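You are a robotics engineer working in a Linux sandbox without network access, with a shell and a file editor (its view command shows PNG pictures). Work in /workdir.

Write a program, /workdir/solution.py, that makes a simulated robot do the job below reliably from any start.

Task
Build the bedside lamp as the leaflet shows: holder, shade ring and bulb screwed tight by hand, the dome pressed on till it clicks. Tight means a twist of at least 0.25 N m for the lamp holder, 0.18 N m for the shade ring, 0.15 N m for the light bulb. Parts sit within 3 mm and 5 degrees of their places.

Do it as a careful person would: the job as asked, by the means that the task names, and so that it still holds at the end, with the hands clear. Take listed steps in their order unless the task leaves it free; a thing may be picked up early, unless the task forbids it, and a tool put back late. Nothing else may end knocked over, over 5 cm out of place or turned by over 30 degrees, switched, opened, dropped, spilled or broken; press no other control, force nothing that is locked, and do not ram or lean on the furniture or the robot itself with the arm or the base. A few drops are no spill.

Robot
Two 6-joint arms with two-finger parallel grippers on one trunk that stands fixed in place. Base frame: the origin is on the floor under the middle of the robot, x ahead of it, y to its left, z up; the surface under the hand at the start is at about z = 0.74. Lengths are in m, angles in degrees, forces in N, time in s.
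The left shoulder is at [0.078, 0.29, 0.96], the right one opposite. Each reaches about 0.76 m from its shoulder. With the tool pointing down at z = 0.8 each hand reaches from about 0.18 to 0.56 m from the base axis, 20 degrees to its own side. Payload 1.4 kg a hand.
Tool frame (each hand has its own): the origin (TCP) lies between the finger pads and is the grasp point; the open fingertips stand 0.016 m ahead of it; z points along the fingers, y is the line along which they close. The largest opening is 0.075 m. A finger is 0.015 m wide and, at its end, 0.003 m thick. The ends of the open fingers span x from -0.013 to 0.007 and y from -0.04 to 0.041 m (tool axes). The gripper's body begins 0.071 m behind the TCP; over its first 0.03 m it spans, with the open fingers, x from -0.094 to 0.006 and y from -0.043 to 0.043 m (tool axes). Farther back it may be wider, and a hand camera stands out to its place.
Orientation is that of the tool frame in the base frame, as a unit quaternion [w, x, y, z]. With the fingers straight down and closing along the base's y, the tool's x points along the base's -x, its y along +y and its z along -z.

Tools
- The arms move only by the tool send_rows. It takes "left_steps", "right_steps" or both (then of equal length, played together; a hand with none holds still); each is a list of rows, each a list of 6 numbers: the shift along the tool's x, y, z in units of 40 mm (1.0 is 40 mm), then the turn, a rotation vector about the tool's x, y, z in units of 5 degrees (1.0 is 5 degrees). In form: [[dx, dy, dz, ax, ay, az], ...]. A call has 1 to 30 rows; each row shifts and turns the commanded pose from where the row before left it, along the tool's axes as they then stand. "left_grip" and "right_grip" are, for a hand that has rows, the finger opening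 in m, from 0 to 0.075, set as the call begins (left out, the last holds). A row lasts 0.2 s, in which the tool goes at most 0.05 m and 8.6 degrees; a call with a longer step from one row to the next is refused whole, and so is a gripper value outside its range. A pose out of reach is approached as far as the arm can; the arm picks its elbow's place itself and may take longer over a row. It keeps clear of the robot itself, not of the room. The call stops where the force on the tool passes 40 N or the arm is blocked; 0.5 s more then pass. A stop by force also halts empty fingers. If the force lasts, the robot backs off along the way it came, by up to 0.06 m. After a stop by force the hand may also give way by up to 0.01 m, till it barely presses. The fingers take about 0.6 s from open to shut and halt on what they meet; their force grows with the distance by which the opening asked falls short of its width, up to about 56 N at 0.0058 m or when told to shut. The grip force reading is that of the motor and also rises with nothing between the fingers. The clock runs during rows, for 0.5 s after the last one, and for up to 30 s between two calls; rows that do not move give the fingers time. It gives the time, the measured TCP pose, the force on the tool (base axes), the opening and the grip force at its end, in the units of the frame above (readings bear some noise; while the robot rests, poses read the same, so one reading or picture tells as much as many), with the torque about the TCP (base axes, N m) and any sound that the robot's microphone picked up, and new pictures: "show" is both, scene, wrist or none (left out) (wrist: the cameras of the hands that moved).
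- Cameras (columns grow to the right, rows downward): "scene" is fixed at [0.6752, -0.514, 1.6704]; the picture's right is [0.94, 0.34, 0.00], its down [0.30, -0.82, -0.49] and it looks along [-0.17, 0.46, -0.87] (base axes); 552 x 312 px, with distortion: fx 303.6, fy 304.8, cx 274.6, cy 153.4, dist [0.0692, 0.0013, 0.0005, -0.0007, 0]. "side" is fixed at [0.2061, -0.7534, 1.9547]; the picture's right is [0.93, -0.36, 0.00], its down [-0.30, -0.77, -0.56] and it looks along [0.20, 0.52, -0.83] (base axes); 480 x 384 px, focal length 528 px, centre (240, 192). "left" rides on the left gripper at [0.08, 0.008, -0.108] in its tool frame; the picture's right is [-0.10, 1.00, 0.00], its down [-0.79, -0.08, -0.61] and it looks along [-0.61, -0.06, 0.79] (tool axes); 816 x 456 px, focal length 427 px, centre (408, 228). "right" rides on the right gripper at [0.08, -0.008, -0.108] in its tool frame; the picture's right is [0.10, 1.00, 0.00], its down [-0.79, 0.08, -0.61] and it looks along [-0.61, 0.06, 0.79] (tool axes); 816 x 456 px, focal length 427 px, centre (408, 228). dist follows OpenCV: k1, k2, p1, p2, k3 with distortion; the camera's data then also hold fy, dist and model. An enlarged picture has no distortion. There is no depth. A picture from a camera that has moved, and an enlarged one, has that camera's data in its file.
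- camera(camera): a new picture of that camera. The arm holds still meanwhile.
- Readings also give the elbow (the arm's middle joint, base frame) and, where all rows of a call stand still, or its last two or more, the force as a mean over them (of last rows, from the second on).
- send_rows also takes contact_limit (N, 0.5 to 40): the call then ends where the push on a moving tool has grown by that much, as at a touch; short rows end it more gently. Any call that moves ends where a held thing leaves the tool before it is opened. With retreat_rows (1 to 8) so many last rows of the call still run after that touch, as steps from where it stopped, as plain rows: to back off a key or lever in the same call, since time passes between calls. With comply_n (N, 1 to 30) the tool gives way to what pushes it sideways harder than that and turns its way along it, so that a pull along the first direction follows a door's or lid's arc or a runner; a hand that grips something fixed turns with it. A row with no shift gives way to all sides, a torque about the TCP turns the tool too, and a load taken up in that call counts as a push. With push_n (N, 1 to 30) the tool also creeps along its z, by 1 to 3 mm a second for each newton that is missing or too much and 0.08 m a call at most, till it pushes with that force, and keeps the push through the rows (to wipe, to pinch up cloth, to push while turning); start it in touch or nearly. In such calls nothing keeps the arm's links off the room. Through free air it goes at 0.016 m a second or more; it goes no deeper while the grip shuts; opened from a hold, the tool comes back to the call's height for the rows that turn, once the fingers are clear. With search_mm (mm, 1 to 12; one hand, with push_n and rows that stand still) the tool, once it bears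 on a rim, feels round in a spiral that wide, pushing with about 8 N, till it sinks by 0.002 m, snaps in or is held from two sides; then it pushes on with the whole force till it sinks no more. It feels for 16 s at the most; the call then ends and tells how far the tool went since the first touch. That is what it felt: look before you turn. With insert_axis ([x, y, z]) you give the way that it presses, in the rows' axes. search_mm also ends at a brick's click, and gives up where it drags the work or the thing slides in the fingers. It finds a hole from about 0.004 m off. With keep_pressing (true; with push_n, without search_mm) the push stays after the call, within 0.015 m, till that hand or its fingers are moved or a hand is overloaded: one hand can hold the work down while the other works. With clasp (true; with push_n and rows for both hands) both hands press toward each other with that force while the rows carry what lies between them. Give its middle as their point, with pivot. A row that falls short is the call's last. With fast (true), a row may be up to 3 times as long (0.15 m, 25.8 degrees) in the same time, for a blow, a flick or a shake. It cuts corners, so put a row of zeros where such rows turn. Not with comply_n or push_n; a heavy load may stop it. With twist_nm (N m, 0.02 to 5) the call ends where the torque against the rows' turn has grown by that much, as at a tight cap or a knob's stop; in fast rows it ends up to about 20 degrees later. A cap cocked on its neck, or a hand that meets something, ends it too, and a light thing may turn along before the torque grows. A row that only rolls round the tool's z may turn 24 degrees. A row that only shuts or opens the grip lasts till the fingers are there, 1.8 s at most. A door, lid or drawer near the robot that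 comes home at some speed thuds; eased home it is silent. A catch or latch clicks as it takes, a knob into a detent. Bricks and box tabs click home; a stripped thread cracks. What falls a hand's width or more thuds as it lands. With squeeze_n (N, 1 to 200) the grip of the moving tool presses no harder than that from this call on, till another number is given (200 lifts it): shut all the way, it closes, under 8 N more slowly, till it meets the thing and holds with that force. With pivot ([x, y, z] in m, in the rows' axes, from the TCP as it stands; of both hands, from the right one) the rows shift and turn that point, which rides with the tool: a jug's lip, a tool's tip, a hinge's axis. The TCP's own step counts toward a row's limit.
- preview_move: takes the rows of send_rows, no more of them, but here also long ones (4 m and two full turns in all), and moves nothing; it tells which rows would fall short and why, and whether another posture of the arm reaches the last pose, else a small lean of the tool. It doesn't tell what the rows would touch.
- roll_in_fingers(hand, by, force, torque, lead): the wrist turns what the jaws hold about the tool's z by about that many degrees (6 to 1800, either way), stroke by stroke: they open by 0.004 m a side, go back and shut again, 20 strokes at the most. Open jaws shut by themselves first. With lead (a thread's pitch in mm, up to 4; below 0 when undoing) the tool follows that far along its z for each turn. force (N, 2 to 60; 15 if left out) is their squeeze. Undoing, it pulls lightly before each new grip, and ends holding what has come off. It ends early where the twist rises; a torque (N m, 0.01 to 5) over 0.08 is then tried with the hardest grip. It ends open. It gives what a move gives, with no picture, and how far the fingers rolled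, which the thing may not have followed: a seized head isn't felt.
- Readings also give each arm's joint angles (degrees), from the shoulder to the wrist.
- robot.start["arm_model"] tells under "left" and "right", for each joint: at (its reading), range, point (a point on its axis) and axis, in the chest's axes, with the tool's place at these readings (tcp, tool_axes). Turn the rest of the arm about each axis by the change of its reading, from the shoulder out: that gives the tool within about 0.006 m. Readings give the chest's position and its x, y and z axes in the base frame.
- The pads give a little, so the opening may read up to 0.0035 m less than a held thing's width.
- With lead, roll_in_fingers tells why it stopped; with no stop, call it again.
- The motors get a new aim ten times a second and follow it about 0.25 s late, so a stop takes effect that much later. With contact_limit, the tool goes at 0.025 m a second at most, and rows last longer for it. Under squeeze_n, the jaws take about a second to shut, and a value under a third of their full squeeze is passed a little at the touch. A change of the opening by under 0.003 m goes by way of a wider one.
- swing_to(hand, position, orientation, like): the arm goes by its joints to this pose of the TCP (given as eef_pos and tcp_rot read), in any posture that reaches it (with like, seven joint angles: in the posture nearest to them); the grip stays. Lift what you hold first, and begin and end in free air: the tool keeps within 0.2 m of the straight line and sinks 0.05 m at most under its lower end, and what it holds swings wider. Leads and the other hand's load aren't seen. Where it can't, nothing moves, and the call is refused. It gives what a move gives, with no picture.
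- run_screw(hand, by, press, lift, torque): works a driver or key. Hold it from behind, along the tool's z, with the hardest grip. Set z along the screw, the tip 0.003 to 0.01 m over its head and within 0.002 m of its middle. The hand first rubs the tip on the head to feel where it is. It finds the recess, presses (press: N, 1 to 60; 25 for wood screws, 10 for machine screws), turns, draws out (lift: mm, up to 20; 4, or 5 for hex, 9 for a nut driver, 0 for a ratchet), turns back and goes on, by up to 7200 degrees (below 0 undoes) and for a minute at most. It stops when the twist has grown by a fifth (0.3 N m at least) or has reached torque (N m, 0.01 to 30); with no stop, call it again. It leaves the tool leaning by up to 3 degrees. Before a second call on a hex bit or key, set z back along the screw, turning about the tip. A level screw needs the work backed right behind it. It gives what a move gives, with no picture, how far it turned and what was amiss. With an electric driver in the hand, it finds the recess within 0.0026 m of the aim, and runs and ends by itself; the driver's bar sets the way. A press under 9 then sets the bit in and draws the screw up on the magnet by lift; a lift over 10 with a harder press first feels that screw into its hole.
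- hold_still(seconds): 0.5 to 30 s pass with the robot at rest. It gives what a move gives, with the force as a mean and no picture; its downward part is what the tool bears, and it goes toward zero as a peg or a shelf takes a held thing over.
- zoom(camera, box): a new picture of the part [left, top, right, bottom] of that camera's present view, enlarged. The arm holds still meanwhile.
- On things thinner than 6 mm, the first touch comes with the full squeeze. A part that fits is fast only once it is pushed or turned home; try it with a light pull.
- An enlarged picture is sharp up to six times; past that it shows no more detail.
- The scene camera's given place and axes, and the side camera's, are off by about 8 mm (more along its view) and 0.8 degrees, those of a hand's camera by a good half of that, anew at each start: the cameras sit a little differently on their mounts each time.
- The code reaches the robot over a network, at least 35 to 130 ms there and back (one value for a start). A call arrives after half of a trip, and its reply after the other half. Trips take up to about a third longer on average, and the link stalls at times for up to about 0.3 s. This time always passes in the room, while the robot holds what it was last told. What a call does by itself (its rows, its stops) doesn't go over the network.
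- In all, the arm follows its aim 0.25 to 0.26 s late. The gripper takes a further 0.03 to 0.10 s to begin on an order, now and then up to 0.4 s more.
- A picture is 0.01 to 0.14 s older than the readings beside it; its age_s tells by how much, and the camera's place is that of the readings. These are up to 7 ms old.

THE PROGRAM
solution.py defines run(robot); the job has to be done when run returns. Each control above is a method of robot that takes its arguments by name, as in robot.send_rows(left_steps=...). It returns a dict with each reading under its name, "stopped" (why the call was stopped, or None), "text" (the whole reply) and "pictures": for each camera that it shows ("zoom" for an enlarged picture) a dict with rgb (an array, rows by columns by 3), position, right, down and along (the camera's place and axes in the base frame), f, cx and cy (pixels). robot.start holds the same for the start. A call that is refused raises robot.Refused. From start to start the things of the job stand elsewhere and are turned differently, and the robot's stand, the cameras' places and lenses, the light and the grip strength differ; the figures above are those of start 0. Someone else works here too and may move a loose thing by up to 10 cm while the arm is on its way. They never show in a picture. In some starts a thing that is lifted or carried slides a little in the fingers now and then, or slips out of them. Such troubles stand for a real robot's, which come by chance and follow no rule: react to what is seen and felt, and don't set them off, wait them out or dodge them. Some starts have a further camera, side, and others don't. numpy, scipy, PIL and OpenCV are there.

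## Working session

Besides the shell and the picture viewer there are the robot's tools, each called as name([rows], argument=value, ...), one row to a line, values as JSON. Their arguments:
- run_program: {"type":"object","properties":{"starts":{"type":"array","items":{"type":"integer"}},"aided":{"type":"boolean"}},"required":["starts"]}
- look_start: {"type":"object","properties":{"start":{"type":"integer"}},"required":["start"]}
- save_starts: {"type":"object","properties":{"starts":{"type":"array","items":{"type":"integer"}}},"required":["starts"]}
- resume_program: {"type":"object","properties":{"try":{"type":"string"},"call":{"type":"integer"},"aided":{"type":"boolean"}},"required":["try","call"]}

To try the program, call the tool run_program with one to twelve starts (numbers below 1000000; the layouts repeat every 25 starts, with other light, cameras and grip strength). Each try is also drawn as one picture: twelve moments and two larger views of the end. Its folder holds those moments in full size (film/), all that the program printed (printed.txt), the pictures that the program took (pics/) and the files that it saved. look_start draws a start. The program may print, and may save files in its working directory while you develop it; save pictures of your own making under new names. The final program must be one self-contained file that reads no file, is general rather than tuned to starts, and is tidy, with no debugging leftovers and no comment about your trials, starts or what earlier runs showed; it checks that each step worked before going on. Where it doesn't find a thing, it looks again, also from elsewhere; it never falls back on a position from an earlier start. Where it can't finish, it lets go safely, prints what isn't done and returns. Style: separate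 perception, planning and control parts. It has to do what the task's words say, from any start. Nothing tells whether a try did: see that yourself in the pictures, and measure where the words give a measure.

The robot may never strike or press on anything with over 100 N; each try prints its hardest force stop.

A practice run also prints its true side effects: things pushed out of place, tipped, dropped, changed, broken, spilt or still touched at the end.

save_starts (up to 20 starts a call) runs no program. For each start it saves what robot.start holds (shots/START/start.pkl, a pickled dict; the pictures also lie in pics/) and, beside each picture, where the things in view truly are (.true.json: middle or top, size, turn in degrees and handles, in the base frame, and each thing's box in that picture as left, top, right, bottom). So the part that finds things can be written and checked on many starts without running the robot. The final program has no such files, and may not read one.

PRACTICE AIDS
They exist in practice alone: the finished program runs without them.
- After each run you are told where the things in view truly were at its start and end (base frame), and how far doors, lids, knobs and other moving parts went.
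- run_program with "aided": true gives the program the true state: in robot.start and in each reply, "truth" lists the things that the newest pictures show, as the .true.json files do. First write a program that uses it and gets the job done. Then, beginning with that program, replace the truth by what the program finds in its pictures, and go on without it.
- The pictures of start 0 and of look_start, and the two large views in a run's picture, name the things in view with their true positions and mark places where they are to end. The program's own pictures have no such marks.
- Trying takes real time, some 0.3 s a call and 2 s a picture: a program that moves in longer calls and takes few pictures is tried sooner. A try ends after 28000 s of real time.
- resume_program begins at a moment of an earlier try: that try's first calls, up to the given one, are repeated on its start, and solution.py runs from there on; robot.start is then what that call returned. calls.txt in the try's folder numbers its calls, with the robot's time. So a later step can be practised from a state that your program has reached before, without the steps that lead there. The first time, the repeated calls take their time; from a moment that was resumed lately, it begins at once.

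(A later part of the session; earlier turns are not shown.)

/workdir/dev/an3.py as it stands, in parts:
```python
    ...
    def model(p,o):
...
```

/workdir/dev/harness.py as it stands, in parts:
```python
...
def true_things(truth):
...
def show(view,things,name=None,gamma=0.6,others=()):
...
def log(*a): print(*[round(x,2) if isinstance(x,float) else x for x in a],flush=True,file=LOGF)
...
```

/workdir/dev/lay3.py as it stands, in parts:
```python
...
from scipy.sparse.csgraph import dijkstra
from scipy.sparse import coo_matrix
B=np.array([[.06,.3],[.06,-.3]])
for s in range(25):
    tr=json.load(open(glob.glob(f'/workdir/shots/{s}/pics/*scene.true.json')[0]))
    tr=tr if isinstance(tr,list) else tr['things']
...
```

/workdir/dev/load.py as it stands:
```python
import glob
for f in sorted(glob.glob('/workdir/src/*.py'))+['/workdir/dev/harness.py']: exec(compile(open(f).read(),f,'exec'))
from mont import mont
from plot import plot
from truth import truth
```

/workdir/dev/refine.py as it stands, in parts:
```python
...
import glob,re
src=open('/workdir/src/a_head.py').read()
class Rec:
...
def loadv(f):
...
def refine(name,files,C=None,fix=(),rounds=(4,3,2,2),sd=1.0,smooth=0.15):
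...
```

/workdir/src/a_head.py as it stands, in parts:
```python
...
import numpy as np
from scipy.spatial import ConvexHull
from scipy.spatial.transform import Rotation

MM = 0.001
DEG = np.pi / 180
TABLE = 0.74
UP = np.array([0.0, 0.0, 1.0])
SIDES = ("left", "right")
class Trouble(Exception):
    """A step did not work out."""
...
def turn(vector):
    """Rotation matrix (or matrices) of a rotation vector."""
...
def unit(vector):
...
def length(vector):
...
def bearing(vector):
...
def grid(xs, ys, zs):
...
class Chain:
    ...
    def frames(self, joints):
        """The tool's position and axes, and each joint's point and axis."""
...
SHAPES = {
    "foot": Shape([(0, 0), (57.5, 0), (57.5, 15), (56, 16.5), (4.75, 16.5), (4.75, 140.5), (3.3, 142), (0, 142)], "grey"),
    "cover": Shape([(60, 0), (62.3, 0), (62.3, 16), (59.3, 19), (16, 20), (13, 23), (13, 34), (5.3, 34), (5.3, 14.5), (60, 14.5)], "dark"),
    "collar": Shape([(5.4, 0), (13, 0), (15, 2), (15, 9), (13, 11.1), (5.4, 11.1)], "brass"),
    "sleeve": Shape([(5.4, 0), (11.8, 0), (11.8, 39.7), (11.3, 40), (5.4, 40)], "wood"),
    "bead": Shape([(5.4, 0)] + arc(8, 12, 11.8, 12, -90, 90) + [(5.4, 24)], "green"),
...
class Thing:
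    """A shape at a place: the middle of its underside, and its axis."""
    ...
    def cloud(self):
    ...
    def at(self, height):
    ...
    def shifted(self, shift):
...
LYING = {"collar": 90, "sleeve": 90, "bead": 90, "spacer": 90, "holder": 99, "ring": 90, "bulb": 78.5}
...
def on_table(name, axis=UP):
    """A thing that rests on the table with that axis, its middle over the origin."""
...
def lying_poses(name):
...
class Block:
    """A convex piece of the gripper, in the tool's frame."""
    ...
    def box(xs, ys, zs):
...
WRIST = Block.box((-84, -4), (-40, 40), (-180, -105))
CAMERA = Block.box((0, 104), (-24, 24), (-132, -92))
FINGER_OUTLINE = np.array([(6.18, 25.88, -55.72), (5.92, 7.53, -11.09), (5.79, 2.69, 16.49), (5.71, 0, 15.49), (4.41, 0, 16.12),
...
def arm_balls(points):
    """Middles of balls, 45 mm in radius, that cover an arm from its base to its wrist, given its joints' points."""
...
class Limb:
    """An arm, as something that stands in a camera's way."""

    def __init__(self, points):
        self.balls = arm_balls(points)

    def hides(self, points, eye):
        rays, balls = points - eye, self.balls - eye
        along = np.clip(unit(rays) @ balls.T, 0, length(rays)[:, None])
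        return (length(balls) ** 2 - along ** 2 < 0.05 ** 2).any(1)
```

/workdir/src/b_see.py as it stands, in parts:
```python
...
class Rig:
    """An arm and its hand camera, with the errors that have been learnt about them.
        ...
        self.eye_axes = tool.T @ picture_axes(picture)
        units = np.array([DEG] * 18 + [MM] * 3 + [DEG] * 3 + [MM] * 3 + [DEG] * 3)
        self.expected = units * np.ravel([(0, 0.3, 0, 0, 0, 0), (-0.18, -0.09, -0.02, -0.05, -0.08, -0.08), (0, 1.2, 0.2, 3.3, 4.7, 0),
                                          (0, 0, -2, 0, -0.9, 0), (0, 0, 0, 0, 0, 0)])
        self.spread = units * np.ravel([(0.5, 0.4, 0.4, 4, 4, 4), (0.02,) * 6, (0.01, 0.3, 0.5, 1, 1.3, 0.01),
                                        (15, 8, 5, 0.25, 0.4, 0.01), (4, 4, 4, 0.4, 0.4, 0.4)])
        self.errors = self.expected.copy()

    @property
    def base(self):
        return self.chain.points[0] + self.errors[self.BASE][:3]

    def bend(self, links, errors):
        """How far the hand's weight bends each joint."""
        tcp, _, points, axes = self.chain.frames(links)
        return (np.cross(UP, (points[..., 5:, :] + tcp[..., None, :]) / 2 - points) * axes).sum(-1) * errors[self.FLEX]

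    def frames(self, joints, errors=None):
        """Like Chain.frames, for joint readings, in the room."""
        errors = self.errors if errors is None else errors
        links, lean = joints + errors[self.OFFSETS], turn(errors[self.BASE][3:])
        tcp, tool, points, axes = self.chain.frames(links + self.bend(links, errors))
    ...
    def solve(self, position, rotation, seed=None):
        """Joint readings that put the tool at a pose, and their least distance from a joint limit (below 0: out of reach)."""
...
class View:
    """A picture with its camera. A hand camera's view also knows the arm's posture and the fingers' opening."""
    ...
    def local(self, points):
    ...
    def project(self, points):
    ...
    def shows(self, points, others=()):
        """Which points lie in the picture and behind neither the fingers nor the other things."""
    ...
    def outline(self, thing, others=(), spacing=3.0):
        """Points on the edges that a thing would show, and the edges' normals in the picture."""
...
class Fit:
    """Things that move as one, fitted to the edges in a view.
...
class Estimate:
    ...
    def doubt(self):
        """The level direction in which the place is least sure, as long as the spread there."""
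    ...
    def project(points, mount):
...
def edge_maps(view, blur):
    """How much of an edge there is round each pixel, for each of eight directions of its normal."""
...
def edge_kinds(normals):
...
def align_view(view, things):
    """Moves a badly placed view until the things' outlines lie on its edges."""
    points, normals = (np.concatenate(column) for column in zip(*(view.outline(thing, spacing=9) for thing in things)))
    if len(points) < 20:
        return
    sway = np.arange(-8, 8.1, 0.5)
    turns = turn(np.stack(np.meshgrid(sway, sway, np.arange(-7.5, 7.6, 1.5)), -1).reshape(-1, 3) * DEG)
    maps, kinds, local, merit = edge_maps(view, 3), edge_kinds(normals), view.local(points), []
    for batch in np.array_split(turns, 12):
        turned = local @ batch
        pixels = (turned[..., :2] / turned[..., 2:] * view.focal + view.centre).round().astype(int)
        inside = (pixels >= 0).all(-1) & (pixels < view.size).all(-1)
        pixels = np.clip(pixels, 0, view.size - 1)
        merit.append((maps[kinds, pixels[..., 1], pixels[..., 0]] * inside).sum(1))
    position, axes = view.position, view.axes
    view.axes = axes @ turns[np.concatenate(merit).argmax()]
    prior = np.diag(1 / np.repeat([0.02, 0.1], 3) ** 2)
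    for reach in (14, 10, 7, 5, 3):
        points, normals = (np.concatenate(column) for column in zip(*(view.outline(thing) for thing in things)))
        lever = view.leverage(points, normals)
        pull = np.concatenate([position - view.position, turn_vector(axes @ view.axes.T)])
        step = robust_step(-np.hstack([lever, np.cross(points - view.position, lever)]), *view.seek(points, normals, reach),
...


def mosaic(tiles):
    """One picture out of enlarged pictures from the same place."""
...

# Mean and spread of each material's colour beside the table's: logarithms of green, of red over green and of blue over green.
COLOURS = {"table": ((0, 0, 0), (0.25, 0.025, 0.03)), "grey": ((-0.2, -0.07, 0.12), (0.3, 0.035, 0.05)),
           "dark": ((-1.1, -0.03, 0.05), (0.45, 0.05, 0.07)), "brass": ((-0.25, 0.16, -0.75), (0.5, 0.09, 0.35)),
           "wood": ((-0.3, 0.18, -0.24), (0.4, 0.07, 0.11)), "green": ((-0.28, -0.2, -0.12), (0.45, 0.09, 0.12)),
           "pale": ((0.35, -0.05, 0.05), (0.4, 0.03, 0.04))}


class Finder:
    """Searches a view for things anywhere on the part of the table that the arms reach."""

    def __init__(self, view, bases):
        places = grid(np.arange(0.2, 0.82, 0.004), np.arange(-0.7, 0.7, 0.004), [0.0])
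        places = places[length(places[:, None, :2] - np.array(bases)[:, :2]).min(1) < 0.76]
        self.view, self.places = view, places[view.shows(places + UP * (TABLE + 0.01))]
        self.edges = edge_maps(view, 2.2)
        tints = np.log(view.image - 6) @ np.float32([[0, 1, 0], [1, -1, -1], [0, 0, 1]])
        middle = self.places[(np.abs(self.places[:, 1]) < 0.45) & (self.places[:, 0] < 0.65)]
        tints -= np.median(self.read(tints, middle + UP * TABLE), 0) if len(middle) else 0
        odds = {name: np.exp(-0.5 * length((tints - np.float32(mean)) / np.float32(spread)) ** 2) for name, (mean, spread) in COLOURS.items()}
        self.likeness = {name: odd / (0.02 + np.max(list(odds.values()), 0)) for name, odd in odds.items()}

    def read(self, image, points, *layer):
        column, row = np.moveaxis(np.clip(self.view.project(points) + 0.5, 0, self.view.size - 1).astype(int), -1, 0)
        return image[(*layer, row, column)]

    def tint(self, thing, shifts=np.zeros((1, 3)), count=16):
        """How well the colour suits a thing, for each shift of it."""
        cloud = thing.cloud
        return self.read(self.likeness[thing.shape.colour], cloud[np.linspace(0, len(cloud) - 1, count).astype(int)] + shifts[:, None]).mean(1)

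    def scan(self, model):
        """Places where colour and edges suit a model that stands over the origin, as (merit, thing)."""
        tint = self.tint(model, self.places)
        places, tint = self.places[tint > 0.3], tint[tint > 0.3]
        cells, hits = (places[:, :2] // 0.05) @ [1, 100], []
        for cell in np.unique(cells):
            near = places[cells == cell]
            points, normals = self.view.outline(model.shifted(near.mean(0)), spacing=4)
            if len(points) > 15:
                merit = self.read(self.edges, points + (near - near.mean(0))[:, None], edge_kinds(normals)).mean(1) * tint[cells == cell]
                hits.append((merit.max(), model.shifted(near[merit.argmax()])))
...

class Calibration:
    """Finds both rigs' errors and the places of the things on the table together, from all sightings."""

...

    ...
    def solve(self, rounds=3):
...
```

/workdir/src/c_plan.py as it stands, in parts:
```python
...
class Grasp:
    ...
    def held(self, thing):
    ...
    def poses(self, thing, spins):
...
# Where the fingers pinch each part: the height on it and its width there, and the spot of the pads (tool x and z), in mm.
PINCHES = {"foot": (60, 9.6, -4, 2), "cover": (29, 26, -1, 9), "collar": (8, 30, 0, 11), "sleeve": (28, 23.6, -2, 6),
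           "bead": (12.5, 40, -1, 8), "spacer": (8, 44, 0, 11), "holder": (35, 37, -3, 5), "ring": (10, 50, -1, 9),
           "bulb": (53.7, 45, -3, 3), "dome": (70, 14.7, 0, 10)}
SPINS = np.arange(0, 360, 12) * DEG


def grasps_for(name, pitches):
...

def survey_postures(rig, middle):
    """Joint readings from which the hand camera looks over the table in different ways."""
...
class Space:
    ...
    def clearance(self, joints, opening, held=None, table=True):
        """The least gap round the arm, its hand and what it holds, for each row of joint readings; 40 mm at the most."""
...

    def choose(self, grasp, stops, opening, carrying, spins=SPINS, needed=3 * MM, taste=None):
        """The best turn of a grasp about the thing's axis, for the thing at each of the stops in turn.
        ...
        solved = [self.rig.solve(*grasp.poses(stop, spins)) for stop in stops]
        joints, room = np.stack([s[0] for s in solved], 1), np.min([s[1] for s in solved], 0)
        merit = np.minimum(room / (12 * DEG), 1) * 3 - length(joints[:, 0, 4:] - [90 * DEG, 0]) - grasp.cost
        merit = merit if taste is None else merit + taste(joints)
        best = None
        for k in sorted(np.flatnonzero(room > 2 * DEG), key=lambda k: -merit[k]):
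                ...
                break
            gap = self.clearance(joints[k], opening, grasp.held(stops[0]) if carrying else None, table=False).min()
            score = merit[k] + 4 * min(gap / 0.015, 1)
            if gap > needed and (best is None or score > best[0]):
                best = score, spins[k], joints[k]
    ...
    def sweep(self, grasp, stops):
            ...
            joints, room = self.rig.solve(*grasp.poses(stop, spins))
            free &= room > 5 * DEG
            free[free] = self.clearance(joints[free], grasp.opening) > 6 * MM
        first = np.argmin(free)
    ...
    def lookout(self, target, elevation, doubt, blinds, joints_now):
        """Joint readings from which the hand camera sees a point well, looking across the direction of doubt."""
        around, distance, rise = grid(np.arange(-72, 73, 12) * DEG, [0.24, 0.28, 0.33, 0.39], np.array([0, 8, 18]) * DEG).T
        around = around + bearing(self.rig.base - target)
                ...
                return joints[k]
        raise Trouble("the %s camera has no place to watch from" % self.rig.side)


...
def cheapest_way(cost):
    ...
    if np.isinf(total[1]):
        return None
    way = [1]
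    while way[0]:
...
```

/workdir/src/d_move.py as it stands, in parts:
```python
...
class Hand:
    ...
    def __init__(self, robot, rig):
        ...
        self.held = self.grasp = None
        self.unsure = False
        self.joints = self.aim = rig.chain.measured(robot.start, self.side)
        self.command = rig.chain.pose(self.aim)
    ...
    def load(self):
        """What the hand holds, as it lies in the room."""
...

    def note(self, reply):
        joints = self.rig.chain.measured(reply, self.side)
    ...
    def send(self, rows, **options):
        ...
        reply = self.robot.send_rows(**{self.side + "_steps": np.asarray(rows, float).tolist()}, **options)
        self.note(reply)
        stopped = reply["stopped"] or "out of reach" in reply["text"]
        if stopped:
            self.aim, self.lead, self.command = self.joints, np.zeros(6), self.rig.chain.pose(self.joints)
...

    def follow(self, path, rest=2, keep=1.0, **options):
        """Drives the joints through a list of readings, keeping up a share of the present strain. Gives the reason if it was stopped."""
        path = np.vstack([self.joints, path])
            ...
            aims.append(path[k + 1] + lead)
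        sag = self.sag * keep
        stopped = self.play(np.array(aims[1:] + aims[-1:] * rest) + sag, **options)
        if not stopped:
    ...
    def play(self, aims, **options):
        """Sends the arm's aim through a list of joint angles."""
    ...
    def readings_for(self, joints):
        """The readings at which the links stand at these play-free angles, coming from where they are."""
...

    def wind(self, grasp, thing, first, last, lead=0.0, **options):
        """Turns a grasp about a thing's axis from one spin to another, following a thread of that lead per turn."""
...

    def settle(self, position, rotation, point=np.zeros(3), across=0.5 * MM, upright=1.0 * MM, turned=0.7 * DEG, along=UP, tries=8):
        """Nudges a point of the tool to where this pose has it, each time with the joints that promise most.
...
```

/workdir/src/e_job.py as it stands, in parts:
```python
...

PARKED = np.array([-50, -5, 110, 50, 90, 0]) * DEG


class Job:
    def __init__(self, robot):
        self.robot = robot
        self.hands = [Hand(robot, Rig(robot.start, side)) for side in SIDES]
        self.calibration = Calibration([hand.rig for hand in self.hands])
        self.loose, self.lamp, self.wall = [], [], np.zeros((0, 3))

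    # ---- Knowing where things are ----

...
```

```bash
cd /workdir; python - <<'E'
import re
s=open('src/a_head.py').read()
s=s.replace("from scipy.spatial import ConvexHull\n","from scipy.sparse import coo_matrix\nfrom scipy.sparse.csgraph import dijkstra\nfrom scipy.spatial import ConvexHull, cKDTree\n")
s=s.replace("CAMERA = Block.box((0, 104), (-24, 24), (-132, -92))","CAMERA = Block([(x, y, z) for x, z in ((0, -103), (98, -94), (112, -113), (78, -140), (0, -132)) for y in (-27, 27)])")
s=s.replace('''    def __init__(self, points):
        self.balls = arm_balls(points)

    def hides(self, points, eye):
        rays, balls = points - eye, self.balls - eye
        along = np.clip(unit(rays) @ balls.T, 0, length(rays)[:, None])
        return (length(balls) ** 2 - along ** 2 < 0.05 ** 2).any(1)
''','''    def __init__(self, frames):
        tcp, tool, points, _ = frames
        self.balls = np.vstack([arm_balls(points), tcp + np.array([(-0.04, 0, -0.12), (-0.04, 0, -0.07), (0, 0, -0.02)]) @ tool.T])

    def hides(self, points, eye):
        rays, balls = points - eye, self.balls - eye
        along = np.clip(unit(rays) @ balls.T, 0, length(rays)[:, None])
        return (length(balls) ** 2 - along ** 2 < 0.045 ** 2).any(1)
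''')
open('src/a_head.py','w').write(s)

s=open('src/b_see.py').read()
a,b=s.index("# Mean and spread of each material's"),s.index("class Calibration:")
s=s[:a]+'''# Mean and spread of each material's colour beside the table's: logarithms of green, of red over green and of blue over green.
COLOURS = {"table": ((0, 0, 0), (0.3, 0.025, 0.03)), "grey": ((-0.2, -0.07, 0.12), (0.35, 0.035, 0.05)),
           "dark": ((-0.95, -0.04, 0.07), (0.6, 0.05, 0.07)), "brass": ((-0.25, 0.16, -0.75), (0.5, 0.09, 0.33)),
           "wood": ((-0.3, 0.18, -0.24), (0.4, 0.07, 0.11)), "green": ((-0.28, -0.22, -0.12), (0.45, 0.08, 0.11)),
           "pale": ((0.35, -0.05, 0.05), (0.4, 0.03, 0.04))}


def workspace(bases, spacing):
    """Shifts from the origin to places on the table that an arm may reach."""
    places = grid(np.arange(0.2, 0.82, spacing), np.arange(-0.72, 0.72, spacing), [0.0])
    return places[length(places[:, None, :2] - np.array(bases)[:, :2]).min(1) < 0.76]


class Finder:
    """Searches one view for things that rest on the table."""

    def __init__(self, view, bases):
        places = workspace(bases, 4 * MM)
        self.view, self.places, self.table = view, places[view.shows(places + UP * (TABLE + 0.01))], 0
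        middle = self.places[(np.abs(self.places[:, 1]) < 0.45) & (self.places[:, 0] < 0.65)]
        if len(middle):
            self.table = np.median(self.tints(self.read(view.image, middle + UP * TABLE)), 0)

    def read(self, image, points, *layer):
        column, row = np.moveaxis(np.clip(self.view.project(points) + 0.5, 0, self.view.size - 1).astype(int), -1, 0)
        return image[(*layer, row, column)]

    def tints(self, pixels):
        return np.log(pixels - 6) @ np.float32([[0, 1, 0], [1, -1, -1], [0, 0, 1]]) - self.table

    def likeness(self, pixels, colour):
        """How much more each pixel is like a material than like the table or like nothing known (0 to 1)."""
        tints = self.tints(pixels)
        own, table = (np.exp(-0.5 * length((tints - mean) / spread) ** 2) for mean, spread in np.float32([COLOURS[colour], COLOURS["table"]]))
        return own / (0.05 + np.maximum(own, table))

    def scan(self, model, likeness, edges):
        """Places where colour and edges suit a model that stands over the origin, as (merit, thing)."""
        spots = model.cloud[np.linspace(0, len(model.shape.cloud) - 1, 14).astype(int)]
        tint = self.read(likeness, spots + self.places[:, None]).mean(1)
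        places, tint = self.places[tint > 0.3], tint[tint > 0.3]
        cells, hits = (places[:, :2] // 0.05) @ [1, 100], []
        for cell in np.unique(cells):
            near = places[cells == cell]
            points, normals = self.view.outline(model.shifted(near.mean(0)), spacing=4)
            if len(points) > 15:
                merit = self.read(edges, points + (near - near.mean(0))[:, None], edge_kinds(normals)).mean(1) * tint[cells == cell] ** 0.5
                hits.append((merit.max(), model.shifted(near[merit.argmax()])))
        return hits

    def candidates(self, wanted, known):
        """Things that the view seems to show, for each list of models."""
        edges, found = edge_maps(self.view, 2.2), []
        for models in wanted:
            likeness = self.likeness(self.view.image, models[0].shape.colour)
            hits = sorted((hit for model in models for hit in self.scan(model, likeness, edges)), key=lambda hit: -hit[0])
            hits = [thing for _, thing in hits[:40] if stands_free(thing, known) and self.sees(thing, known)]
            found += [thing for merit, thing in (self.judge(hit, known) for hit in hits[:6]) if merit > 0.5]
        return found

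    def sees(self, thing, known):
        return self.view.shows(thing.cloud[::3], known).mean() > 0.6

    def judge(self, thing, known):
        """Fits a thing that may be there. Gives its merit (0 to 1) and the thing as fitted."""
        lying = thing.axis[2] < 0.9
        fit = Fit(self.view, [thing], [2.5 * MM, 2.5 * MM, 1 * MM], known, 5 * DEG if lying else 1e-5)
        spots = fit.thing.cloud[self.view.shows(fit.thing.cloud, known)]
        if fit.count < 25 or not len(spots):
            return 0, thing
        found = on_table(thing.name, turn(UP * (bearing(fit.thing.axis) - bearing(thing.axis))) @ thing.axis) if lying else thing
        tint = self.likeness(self.read(self.view.image, spots), thing.shape.colour).mean()
        return fit.support * tint ** 0.4, found.shifted((fit.thing.middle - found.middle) * [1, 1, 0])


def stands_free(thing, known):
    return all(length((thing.middle - other.middle)[:2]) > 0.7 * (thing.shape.radius + other.shape.radius)
               for other in known if {thing.name, other.name} != {"bulb", "stand"})


def credit(finders, thing, known):
    """How well the views that ought to show a thing bear it out (0 to 1); None if there are none."""
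    merits = sorted(finder.judge(thing, known)[0] for finder in finders if finder.sees(thing, known))
    return np.mean(merits[len(merits) // 3:]) if merits else None


def find(finders, wanted, known):
    """Finds a thing for each list of models, where it can."""
    names, found = [models[0].name for models in wanted], []
    for finder in finders * 2:
        missing = {models[0].name: models for models in wanted if models[0].name in names}
        if not missing:
            break
        rated = []
        for thing in finder.candidates(missing.values(), known + found):
            if not any(other.name == thing.name and length(other.middle - thing.middle) < 3 * MM for _, other in rated):
                rated.append((credit(finders, thing, known + found) or 0, thing))
        for merit, thing in sorted(rated, key=lambda hit: -hit[0] * hit[1].shape.radius ** 0.1):
            log('   cand', thing.name, round(merit, 2), thing.middle * 1000, thing.name in names and stands_free(thing, known + found) and finder.sees(thing, known + found)) if VERBOSE else 0  #dev
            if merit > 0.55 and thing.name in names and stands_free(thing, known + found) and finder.sees(thing, known + found):
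                names.remove(thing.name)
                found.append(thing)
    return found


'''+s[b:]
s=s.replace("sway = np.arange(-8, 8.1, 0.5)","sway = np.arange(-10, 10.1, 0.5)").replace("np.array_split(turns, 12)","np.array_split(turns, 40)")
open('src/b_see.py','w').write(s)
E
cat > dev/det1.py <<'E'
exec(open('/workdir/dev/load.py').read())
ALL=['foot','cover','collar','collar','sleeve','bead','spacer','holder','shade','ring','bulb','dome','stand']
for f in sorted(glob.glob(sys.argv[1]+'/tiles.pkl')):
    tiles,tr=pickle.load(open(f,'rb'))[:2];s=int(f.split('start')[-1].split('/')[0])
    st=pickle.load(open(f'/workdir/shots/{s%25}/start.pkl','rb'));rigs=[Rig(st,x) for x in SIDES]
    t0=time.time();v=View(mosaic(tiles))
    v.blinds=[Limb(r.frames(PARKED)) for r in rigs]
    F=Finder(v,[r.base for r in rigs]);Ts=true_things(tr)
    VERBOSE=len(sys.argv)>2
    found=find([F],[[on_table(n)] for n in ALL],[])
    D=np.array([min((t.position-u.position for u in Ts if u.name==t.name),key=length,default=np.zeros(3)) for t in found]);m=np.median(D,0)
    miss=list(ALL);[miss.remove(t.name) for t in found]
    print(f[-22:-10],'%.1fs'%(time.time()-t0),'shift',m*1000,'missing',miss,'|',' '.join('%s:%.0f/%.2f'%(t.name,length((d-m)[:2])*1000,F.judge(t,[o for o in found if o is not t])[0]) for t,d in zip(found,D)))
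    show(v,found,f'/workdir/view/det{s}.png',gamma=.7)
E
OMP_NUM_THREADS=1 python dev/det1.py 'runs/037*'; cat dev/sh1.py dev/refine.py | head -30; ls dev/cv | sed 's/_.*//' | uniq -c
```

```text
/037_start10 27.7s shift [-1.   1.5  0. ] missing ['shade'] | cover:1/0.87 stand:2/0.89 bead:1/0.84 spacer:1/0.81 holder:0/0.78 sleeve:1/0.82 foot:1/0.68 collar:0/0.76 collar:1/0.73 bulb:3/0.70 ring:1/0.74 dome:7/0.58
/037_start12 22.8s shift [ 3.9 17.3  0. ] missing ['collar'] | dome:3/0.88 ring:2/0.88 cover:1/0.79 bead:2/0.89 bulb:3/0.87 collar:3/0.89 holder:1/0.85 sleeve:2/0.90 stand:2/0.82 spacer:4/0.83 foot:1/0.72 shade:4/0.64
/037_start14 14.4s shift [ 14.2 -19.4   0. ] missing ['collar'] | dome:6/0.86 cover:5/0.84 bead:4/0.90 ring:1/0.88 holder:4/0.83 collar:4/0.85 spacer:6/0.81 bulb:2/0.91 foot:1/0.62 sleeve:5/0.72 shade:7/0.58 stand:5/0.87
/037_start20 18.0s shift [-4.3 -3.7  0. ] missing ['bead'] | cover:4/0.91 spacer:7/0.92 collar:4/0.84 ring:3/0.79 shade:5/0.70 stand:2/0.77 collar:6/0.82 sleeve:5/0.83 dome:5/0.68 foot:0/0.67 holder:1/0.71 bulb:2/0.84
/037_start22 21.3s shift [-6.3 -0.8  0. ] missing ['foot', 'cover', 'bead', 'holder', 'ring', 'stand'] | spacer:3/0.88 bulb:4/0.85 collar:4/0.87 sleeve:2/0.89 dome:3/0.65 shade:1/0.60 collar:5/0.68
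s/037_start5 15.7s shift [-5.3 -7.6  0. ] missing ['bulb'] | cover:2/0.84 dome:6/0.78 holder:4/0.86 spacer:4/0.82 sleeve:4/0.87 bead:3/0.81 shade:2/0.67 collar:4/0.74 ring:4/0.69 collar:2/0.73 foot:1/0.62 stand:2/0.66
exec(open('/workdir/dev/refine.py').read())
def near(name,n,lim=.3):
    L=[]
    for f in sorted(glob.glob('dev/cv/*.pkl')):
        v,T=undump(f,None);t=[t for t in T if t.name==name][0]
        if v.shows(t.cloud[::9],[o for o in T if o is not t]).mean()>.93 and length(t.middle-v.position)<lim: L.append((length(t.middle-v.position),f))
    return [f for _,f in sorted(L)[:n]]
def crop(f,name,size=300,S=None):
    v,T=loadv(f);t=[t for t in T if t.name==name][0];o=[o for o in T if o is not t]
    if S: t=Thing(name,t.position,shape=S)
    fit=Fit(v,[t],2*MM,o);t=fit.thing
    u=v.project(t.cloud);c=(u.min(0)+u.max(0))/2;h=np.ptp(u,axis=0).max()*.58;k=size/(2*h)
    im=cv2.warpAffine((255*(v.rgb/255)**.7).astype(np.uint8),np.array([[k,0,size/2-k*c[0]],[0,k,size/2-k*c[1]]]),(size,size),flags=cv2.INTER_CUBIC)
    for p in (v.project(v.outline(t,o,spacing=9/k)[0])-c)*k+size/2: cv2.circle(im,tuple(p.round().astype(int)),1,(255,0,0),-1)
    im=im[::-1,::-1].copy();cv2.putText(im,'%.2f'%fit.support,(3,14),0,.5,(255,255,0));return im
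if __name__=='__main__':
    rows=[np.hstack([crop(f,n) for f in near(n,15,.4)[::3]]) for n in ('shade','ring','bulb','dome')]
    cv2.imwrite('view/a.png',np.vstack(rows)[...,::-1])
# refine a shape's corners from saved views: python dev/refine.py name globs...
exec(open('/workdir/dev/load.py').read())
import glob,re
src=open('/workdir/src/a_head.py').read()
class Rec:
    def __init__(s,c,col): s.c=np.array(c,float)
ns=dict(Shape=Rec,arc=arc);exec(src[src.index('SHAPES = {'):src.index('class Thing')],ns);CORN={k:v.c for k,v in ns['SHAPES'].items()}
def loadv(f):
    v,th=undump(f,None);v.image=cv2.GaussianBlur(v.rgb.astype(np.float32),(0,0),0.7)+12;return v,th
def weights(C,rz):
    a,b=C,np.roll(C,-1,0);d=b-a
    t=np.clip(((rz[:,None]-a)*d).sum(2)/np.maximum((d*d).sum(1),1e-9),0,1)
     56 start12
     56 start18
     56 start24
     56 start3
     56 start5
     56 start7
```

```bash
cd /workdir; python - <<'E'
s=open('src/b_see.py').read()
s=s.replace("        return fit.support * tint ** 0.4, found","        return fit.support * tint ** 0.4 * (thing.shape.radius / 0.02) ** 0.12, found")
s=s.replace("key=lambda hit: -hit[0] * hit[1].shape.radius ** 0.1):","key=lambda hit: -hit[0]):")
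s=s.replace('''Gives its merit (0 to 1) and the thing as fitted."""''','''Gives its merit (about 0 to 1; a large fit is rarely chance) and the thing as fitted."""''')
open('src/b_see.py','w').write(s)
E
cat > dev/det2.py <<'E'
exec(open('/workdir/dev/refine.py').read().split('def weights')[0])
ALL=['foot','cover','collar','collar','sleeve','bead','spacer','holder','shade','ring','bulb','dome','stand']
for s in sys.argv[1].split(','):
    V=[loadv(f) for f in sorted(glob.glob(f'dev/cv/start{s}_*.pkl'))];Ts=V[0][1]
    V=[v for v,_ in V];V=V[::5][:12]
    print([(v.rig.side[0],int(v.focal)) for v in V]) if len(sys.argv)>2 else 0
    t0=time.time();bases=[np.array([.06,.3,0]),np.array([.06,-.3,0])]
    Fs=[Finder(v,bases) for v in V];VERBOSE=len(sys.argv)>2
    found=find(Fs,[[on_table(n)] for n in ALL],[])
    miss=list(ALL);[miss.remove(t.name) for t in found]
    if miss: found+=find(Fs,[lying_poses(n) for n in miss if n in LYING],found)
    D=np.array([min((t.middle-u.middle for u in Ts if u.name==t.name),key=length,default=np.zeros(3)) for t in found])
    print(s,'%.1fs'%(time.time()-t0),'missing',miss,'|',' '.join('%s:%.0f/%.2f'%(t.name,length(d[:2])*1000,credit(Fs,t,[o for o in found if o is not t])) for t,d in zip(found,D)),found[-1].axis)
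    cv2.imwrite(f'view/det{s}.png',np.vstack([np.hstack([show(v,found) for v in V[k:k+2]]) for k in (0,2,4)])[...,::-1])
E
(OMP_NUM_THREADS=1 python dev/det2.py 12,18,24 &  OMP_NUM_THREADS=1 python dev/det2.py 3,5,7; wait)
```

```text
3 12.1s missing [] | ring:2/0.87 stand:2/0.95 spacer:1/0.84 collar:1/0.84 sleeve:1/0.82 bead:1/0.81 collar:1/0.80 bulb:3/0.76 dome:1/0.71 cover:0/0.99 foot:0/0.94 holder:1/0.89 shade:0/0.70 [0. 0. 1.]
5 30.6s missing ['dome'] | cover:1/0.97 foot:0/0.92 holder:1/0.90 ring:0/0.85 spacer:0/0.82 collar:2/0.79 collar:1/0.78 stand:1/0.92 bead:3/0.72 shade:2/0.64 bulb:2/0.81 sleeve:59/0.62 [0. 0. 1.]
7 16.1s missing [] | ring:4/0.91 sleeve:1/0.85 spacer:2/0.84 collar:1/0.83 holder:3/0.83 collar:1/0.77 foot:1/0.98 cover:1/0.98 bulb:1/0.90 bead:0/0.85 shade:0/0.75 stand:2/0.87 dome:4/0.85 [0. 0. 1.]
12 17.3s missing [] | cover:1/0.96 stand:1/0.91 holder:1/0.87 collar:0/0.84 sleeve:1/0.84 collar:1/0.78 bead:1/0.75 dome:8/0.81 foot:1/0.94 spacer:1/0.85 ring:1/0.85 shade:1/0.65 bulb:0/0.71 [0. 0. 1.]
18 199.0s missing ['bulb'] | foot:2/0.91 holder:2/0.84 collar:1/0.83 bead:4/0.81 sleeve:1/0.80 dome:5/0.80 stand:2/0.76 cover:0/0.98 ring:2/0.89 spacer:1/0.83 collar:1/0.74 shade:3/0.68 [0. 0. 1.]
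24 66.3s missing ['bulb'] | cover:0/0.96 stand:1/0.95 foot:0/0.90 spacer:0/0.85 ring:3/0.85 bead:1/0.83 holder:4/0.83 collar:2/0.82 collar:1/0.79 sleeve:2/0.78 dome:6/0.82 shade:2/0.57 bulb:18/0.72 [ 0.5 -0.8  0.2]
```

```bash
cd /workdir; python - <<'E'
s=open('src/b_see.py').read()
a,b=s.index("        tint = self.read(likeness, spots + self.places"),s.index("    def candidates(")
s=s[:a]+'''        tint = self.read(likeness, spots + self.places[:, None]).mean(1)
        places, tint = self.places[tint > 0.3], tint[tint > 0.3]
        apart = tint - 0.6 * self.read(likeness, 2 * spots - model.middle + places[:, None]).mean(1)
        cells, hits = (places[:, :2] // 0.05) @ [1, 100], []
        for cell in list(dict.fromkeys(cells[np.argsort(-apart)]))[:16]:
            near = places[cells == cell]
            points, normals = self.view.outline(model.shifted(near.mean(0)), spacing=4)
            if len(points) > 15:
                merit = self.read(edges, points + (near - near.mean(0))[:, None], edge_kinds(normals)).mean(1) * tint[cells == cell] ** 0.5
                hits.append((merit.max(), model.shifted(near[merit.argmax()])))
        return hits

'''+s[b:]
s=s.replace('''        edges, found = edge_maps(self.view, 2.2), []
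        for models in wanted:
            likeness = self.likeness(self.view.image, models[0].shape.colour)
''','''        edges, found, unclaimed = edge_maps(self.view, 2.2), [], np.ones(self.view.size[::-1], np.float32)
        for thing in known:
            if thing.name not in ("foot", "stand") and self.view.local(thing.cloud)[:, 2].min() > 0.02:
                cv2.fillConvexPoly(unclaimed, cv2.convexHull(self.view.project(thing.cloud).astype(np.int32)), 0)
        for models in wanted:
            likeness = self.likeness(self.view.image, models[0].shape.colour) * unclaimed
''')
s=s.replace('''    for finder in finders * 2:
        missing = {models[0].name: models for models in wanted if models[0].name in names}
        if not missing:
            break
        rated = []
''','''    for finder in finders + finders[:1]:
        missing, rated = {models[0].name: models for models in wanted if models[0].name in names}, []
        if not missing:
            break
''')
open('src/b_see.py','w').write(s)
E
(OMP_NUM_THREADS=1 python dev/det2.py 18 v | grep -v "False" &  OMP_NUM_THREADS=1 python dev/det1.py 'runs/037*'; wait); rm -f view/a.png; python dev/mont.py view/a.png 1 0.8 view/det18.png
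```

```text
[('l', 427), ('l', 427), ('r', 427), ('l', 427), ('l', 427), ('l', 427), ('l', 427), ('r', 427), ('r', 427), ('r', 427), ('r', 427), ('r', 427)]
   cand foot 0.91 [457.5 171.  811. ] True
   cand holder 0.84 [ 381.4 -192.8  761.8] True
   cand collar 0.83 [306.8 155.8 745.6] True
   cand bead 0.81 [730.6 107.5 752. ] True
   cand sleeve 0.8 [584.1  56.7 760. ] True
   cand dome 0.78 [ 432.1 -463.9  777.7] True
   cand stand 0.72 [ 379.  -327.   751.6] True
   cand cover 0.98 [466.2 -57.8 757. ] True
   cand ring 0.89 [ 532.7 -204.8  748. ] True
   cand spacer 0.83 [630.  291.4 745. ] True
   cand collar 0.74 [577.6 212.  745.6] True
   cand shade 0.68 [ 625.5 -359.2  759.6] True
   cand bulb 0.45 [ 748.1 -309.   778.1] True
   cand bulb 0.42 [ 748.6 -202.7  778.1] True
   cand bulb 0.36 [ 756.3 -176.1  778.1] True
   cand bulb 0.39 [ 768.3 -143.1  759.4] True
   cand bulb 0.34 [ 800.4 -148.4  759.4] True
   cand bulb 0.47 [ 769.7 -313.2  759.4] True
   cand bulb 0.44 [ 800.5 -340.3  759.4] True
   cand bulb 0.34 [ 367.8 -449.   759.4] True
   cand bulb 0.43 [ 812.5 -399.5  759.4] True
   cand bulb 0.43 [ 812.4 -402.9  759.4] True
   cand bulb 0.33 [ 812.6 -384.   759.4] True
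   cand bulb 0.29 [ 812.5 -388.2  759.4] True
   cand bulb 0.42 [ 808.5 -420.2  759.4] True
   cand bulb 0.39 [ 815.  -334.1  759.4] True
   cand bulb 0.37 [ 815.3 -326.8  759.4] True
18 51.4s missing ['bulb'] | foot:2/0.91 holder:2/0.84 collar:1/0.83 bead:4/0.81 sleeve:1/0.80 dome:5/0.80 stand:2/0.76 cover:0/0.98 ring:2/0.89 spacer:1/0.83 collar:1/0.74 shade:3/0.68 [0. 0. 1.]
/037_start10 23.7s shift [-1.   1.5  0. ] missing [] | cover:1/0.99 stand:2/0.93 bead:1/0.84 spacer:1/0.82 holder:0/0.79 foot:1/0.77 sleeve:1/0.77 collar:0/0.73 collar:1/0.71 dome:7/0.68 ring:1/0.76 shade:1/0.63 bulb:3/0.71
/037_start12 14.5s shift [ 3.9 17.3  0. ] missing ['collar'] | dome:3/1.03 cover:1/0.91 ring:2/0.91 bulb:3/0.88 bead:2/0.88 holder:1/0.86 collar:3/0.86 stand:2/0.85 sleeve:2/0.84 spacer:4/0.84 foot:1/0.81 shade:4/0.74
/037_start14 7.0s shift [ 14.2 -19.4   0. ] missing ['collar'] | dome:6/1.01 cover:5/0.96 ring:1/0.90 bead:4/0.90 holder:4/0.84 collar:4/0.82 spacer:6/0.82 bulb:2/0.92 foot:1/0.71 shade:7/0.68 sleeve:5/0.67 stand:5/0.90
/037_start20 9.1s shift [-4.3 -3.6  0. ] missing ['bead'] | cover:4/1.05 spacer:7/0.93 shade:5/0.82 collar:4/0.81 ring:3/0.81 stand:2/0.80 dome:5/0.79 collar:6/0.79 sleeve:5/0.78 foot:0/0.76 holder:1/0.72 bulb:2/0.85
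/037_start22 8.3s shift [-6.3 -0.8  0. ] missing ['foot', 'cover', 'bead', 'holder', 'ring', 'stand'] | spacer:3/0.89 bulb:4/0.86 collar:4/0.84 sleeve:2/0.84 dome:3/0.76 shade:1/0.70 collar:5/0.65
s/037_start5 6.0s shift [-5.3 -7.6  0. ] missing ['bulb'] | cover:2/0.96 dome:6/0.91 holder:4/0.87 spacer:4/0.83 sleeve:4/0.82 bead:3/0.81 shade:2/0.78 collar:4/0.72 ring:4/0.71 foot:1/0.70 collar:2/0.70 stand:2/0.69
```

View /workdir/view/a.png

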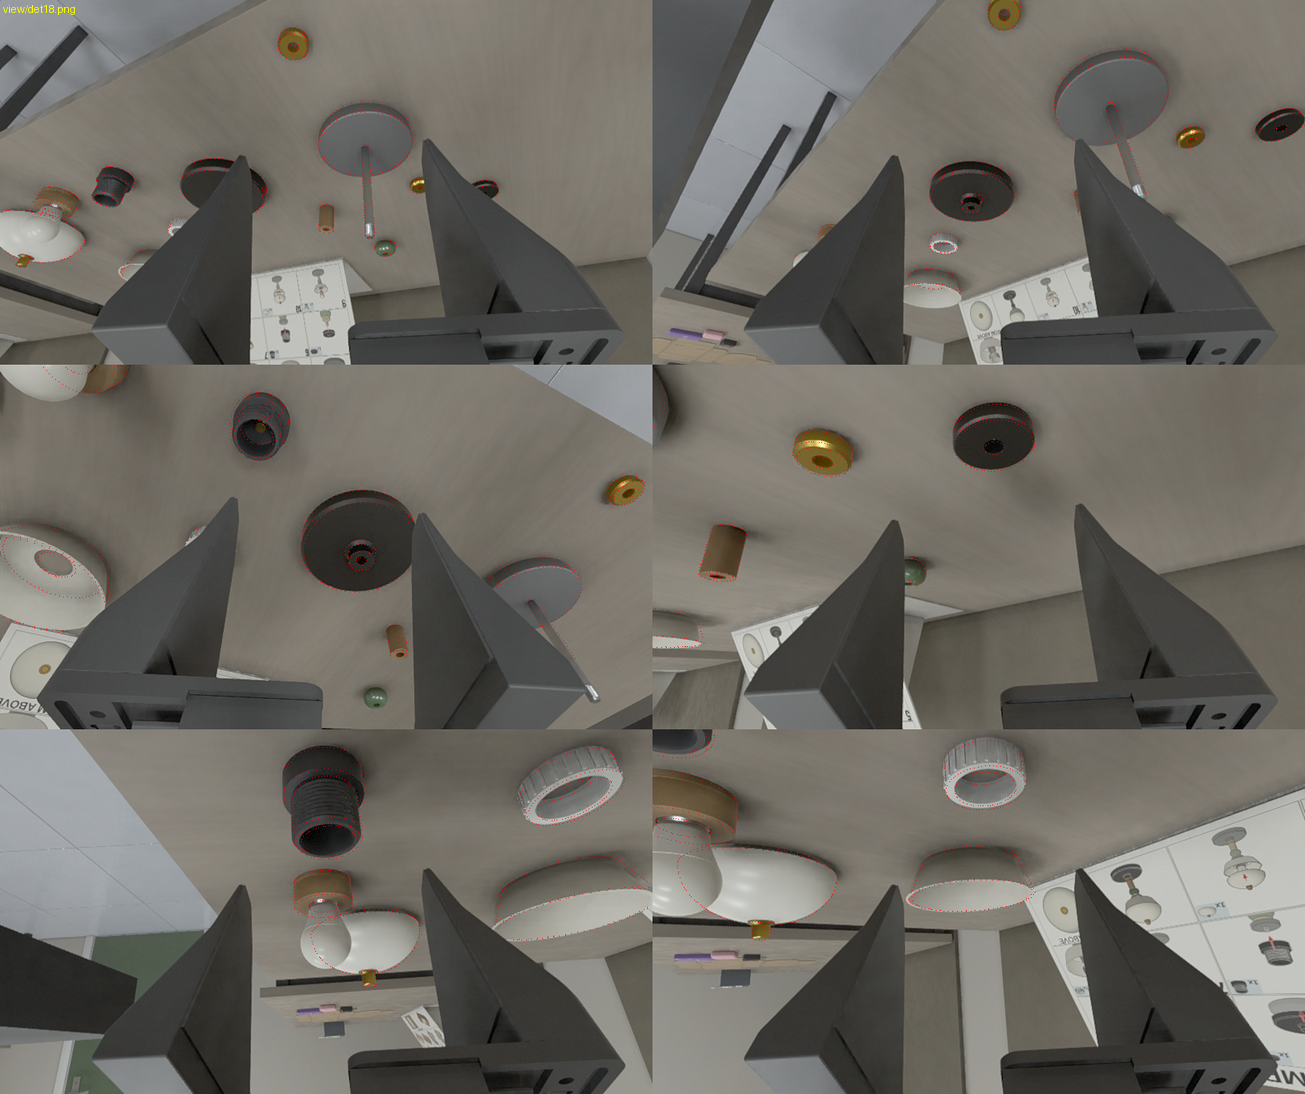

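```bash
cd /workdir; python - <<'E'
s=open('src/b_see.py').read()
s=s.replace(".astype(np.int32)), 0)\n",".astype(np.int32)), 0.5)\n")
s=s.replace('''        for thing in finder.candidates(missing.values(), known + found):
''','''        in_stand = [Thing("bulb", other.at(5 * MM)) for other in known + found if other.name == "stand" and "bulb" in names]
        for thing in in_stand + finder.candidates(missing.values(), known + found):
''')
s=s.replace("thing.name in names and stands_free(thing, known + found) and finder.sees(thing, known + found):\n                names","thing.name in names and stands_free(thing, known + found) and (thing in in_stand or finder.sees(thing, known + found)):\n                names")
open('src/b_see.py','w').write(s)

s=open('src/c_plan.py').read()
s=s.replace('''PINCHES = {"foot": (60, 9.6, -4, 2),''','''PINCHES = {"foot": (62, 9.6, -4, 2),''')
s=s.replace('''def survey_postures(''','''PARKED = np.array([-50, -5, 110, 50, 90, 0]) * DEG


def out_of_sight(rig, eye):
    """Postures beside the table, those first that hide least of it from an eye."""
    postures = [np.array([swing, *folded, 90, 0]) * DEG for swing in (-50, -75, -100) for folded in ((-5, 110, 50), (25, 75, 45))]
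    places = grid(np.arange(0.26, 0.74, 0.03), np.arange(-0.6, 0.61, 0.03), [TABLE])
    return sorted(postures, key=lambda joints: Limb(rig.frames(joints)).hides(places, eye).sum() + 8 * length(joints - PARKED))


def survey_postures(''')
s=s.replace('''        joints, room = np.stack([s[0] for s in solved], 1), np.min([s[1] for s in solved], 0)
''','''        joints, room = np.stack([s[0] for s in solved], 1), np.min([s[1] for s in solved], 0)
        room = np.minimum(room, (joints[..., 2].min(1) - STRETCHED) / 2)
''')
s=s.replace('''    def choose(self, grasp, stops, opening, carrying, spins=SPINS, needed=3 * MM, taste=None):''','''    def choose(self, grasp, stops, spins=SPINS):''')
s=s.replace('''        merit = merit if taste is None else merit + taste(joints)
''','')
s=s.replace('''            gap = self.clearance(joints[k], opening, grasp.held(stops[0]) if carrying else None, table=False).min()''','''            gap = self.clearance(joints[k], grasp.opening, table=False).min()''')
s=s.replace("if gap > needed and","if gap > 3 * MM and")
s=s.replace("            free &= room > 5 * DEG\n","            free &= (room > 5 * DEG) & (joints[:, 2] > STRETCHED + 8 * DEG)\n")
s=s.replace("SPINS = np.arange(0, 360, 12) * DEG\n","SPINS = np.arange(0, 360, 12) * DEG\nSTRETCHED = 27 * DEG\n")
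s=s.replace('''        """Joint readings from which the hand camera sees a point well, looking across the direction of doubt."""''','''        """Joint readings from which the hand camera sees a point well, looking across the direction of doubt; or None."""''')
s=s.replace("[0.24, 0.28, 0.33, 0.39], np.array([0, 8, 18])","[0.24, 0.28, 0.33, 0.39, 0.45], np.array([0, 8, 18])")
s=s.replace('''        raise Trouble("the %s camera has no place to watch from" % self.rig.side)
''','''        return None
''')
s+='''

def gaps_at(places, radius, things):
    """The gap round a disc on the table at each place."""
    return np.min([length((places - thing.middle)[:, :2]) - length((thing.cloud - thing.middle)[:, :2]).max() for thing in things], 0) - radius


def awkwardness(places, bases, reaches):
    """How far each place is from being handy for both arms."""
    distances = length((places[:, None] - bases)[..., :2])
    return (np.maximum(distances - reaches, 0) + np.maximum(0.35 - distances, 0)).sum(1)


def dragging_way(foot, things, bases, reaches):
    """Places through which the foot can be dragged, between the things, to a handier site; none if that gains little."""
    steps = np.arange(-45, 46) * 0.01
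    places = foot.position + grid(steps, steps, [0.0])
    start, gaps = len(places) // 2, gaps_at(places, SHAPES["cover"].radius, things)
    free = np.flatnonzero((gaps > min(0.012, gaps[start] - 2 * MM)) & (places[:, 0] > 0.3) & (places[:, 0] < foot.position[0] + 0.06) | (np.arange(len(places)) == start))
    places, gaps, start = places[free], gaps[free], np.searchsorted(free, start)
    a, b = cKDTree(places).query_pairs(0.023, output_type="ndarray").T
    toll = 1 + (np.maximum(0.04 - gaps, 0) / 0.012) ** 2
    graph = coo_matrix((length(places[a] - places[b]) * (toll[a] + toll[b]) / 2, (a, b)), (len(places),) * 2)
    effort, before = dijkstra(graph, directed=False, indices=start, return_predecessors=True)
    cost = awkwardness(places, bases, reaches) + np.maximum(0.025 - gaps, 0) + 0.04 * effort
    way = [cost.argmin()]
    if cost[way[0]] > cost[start] - 0.02:
        return places[:0]
    while way[0] != start:
        way.insert(0, before[way[0]])
    return places[way]
'''
open('src/c_plan.py','w').write(s)

s=open('src/d_move.py').read()
s=s.replace('''    def follow(self, path, rest=2, keep=1.0, **options):
        """Drives the joints through a list of readings, keeping up a share of the present strain. Gives the reason if it was stopped."""''','''    def follow(self, path, rest=2, strain=None, **options):
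        """Drives the joints through a list of readings, under a given strain or else the present one. Tells whether it was stopped."""''')
s=s.replace("        sag = self.sag * keep\n","        sag = self.sag if strain is None else strain\n")
a,b=s.index("    def wind("),s.index("    def settle(")
s=s[:a]+'''    def strain_for(self, push):
        """The strain at which the tool presses straight down with that force."""
        tcp, _, points, axes = self.rig.frames(self.joints)
        return np.cross(axes, tcp - points) @ (-push * UP) / self.STIFFNESS

    def wind(self, grasp, thing, first, last, lead=0.0, push=0.0, rest=0):
        """Turns a grasp about a thing's axis from one spin to another, following a thread of that lead per turn."""
        spins = np.linspace(first, last, int(abs(last - first) / (7.5 * DEG)) + 2)[1:]
        positions, rotations = grasp.poses(thing, spins)
        joints, room = self.rig.solve(positions + np.outer(spins - first, thing.axis) * lead / (2 * np.pi), rotations)
        if room.min() < 0 or self.follow(self.readings_for(joints), rest, self.strain_for(push)):
            raise Trouble("the %s hand cannot turn the %s" % (self.side, thing.name))

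    def bear_down(self, push):
        """Presses straight down with so much more force."""
        return self.play(np.linspace(self.aim, self.aim + self.strain_for(push), 4)[[1, 2, 3, 3]])

'''+s[b:]
s=s.replace('''        self.note(reply)
        stopped = reply["stopped"] or''','''        self.note(reply)
        self.clicked |= "click" in reply["text"]
        stopped = reply["stopped"] or''')
s=s.replace("        self.unsure = False\n","        self.unsure = self.clicked = False\n")
s=s.replace('''    def note(self, reply):''','''    @property
    def grips(self):
        """Whether the fingers stand as far apart as the held part is wide."""
        return self.held is not None and abs(self.opening - 0.97 * self.grasp.width) < 1 * MM + 0.07 * self.grasp.width

    def note(self, reply):''')
open('src/d_move.py','w').write(s)
E
grep -h "gap" runs/03[567]*/log.txt runs/03[3456]*/printed.txt 2>/dev/null | grep inhand | sed 's/.*gap //' | sort -n | awk '{printf "%s ", $1}' | tr ' ' '\n' | uniq | tr '\n' ' '
```

```text
2.2 2.4 2.5 2.7 3.2 22.8 22.9 23.0 23.3 24.7 25.0 25.2 25.3 28.2 28.6 28.8 28.9 29.0 34.8 35.0 35.1 35.2 35.3 35.4 35.5 35.6 35.7 35.9 36.0 36.1 38.6 39.4 42.0 42.2 50.3 
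```

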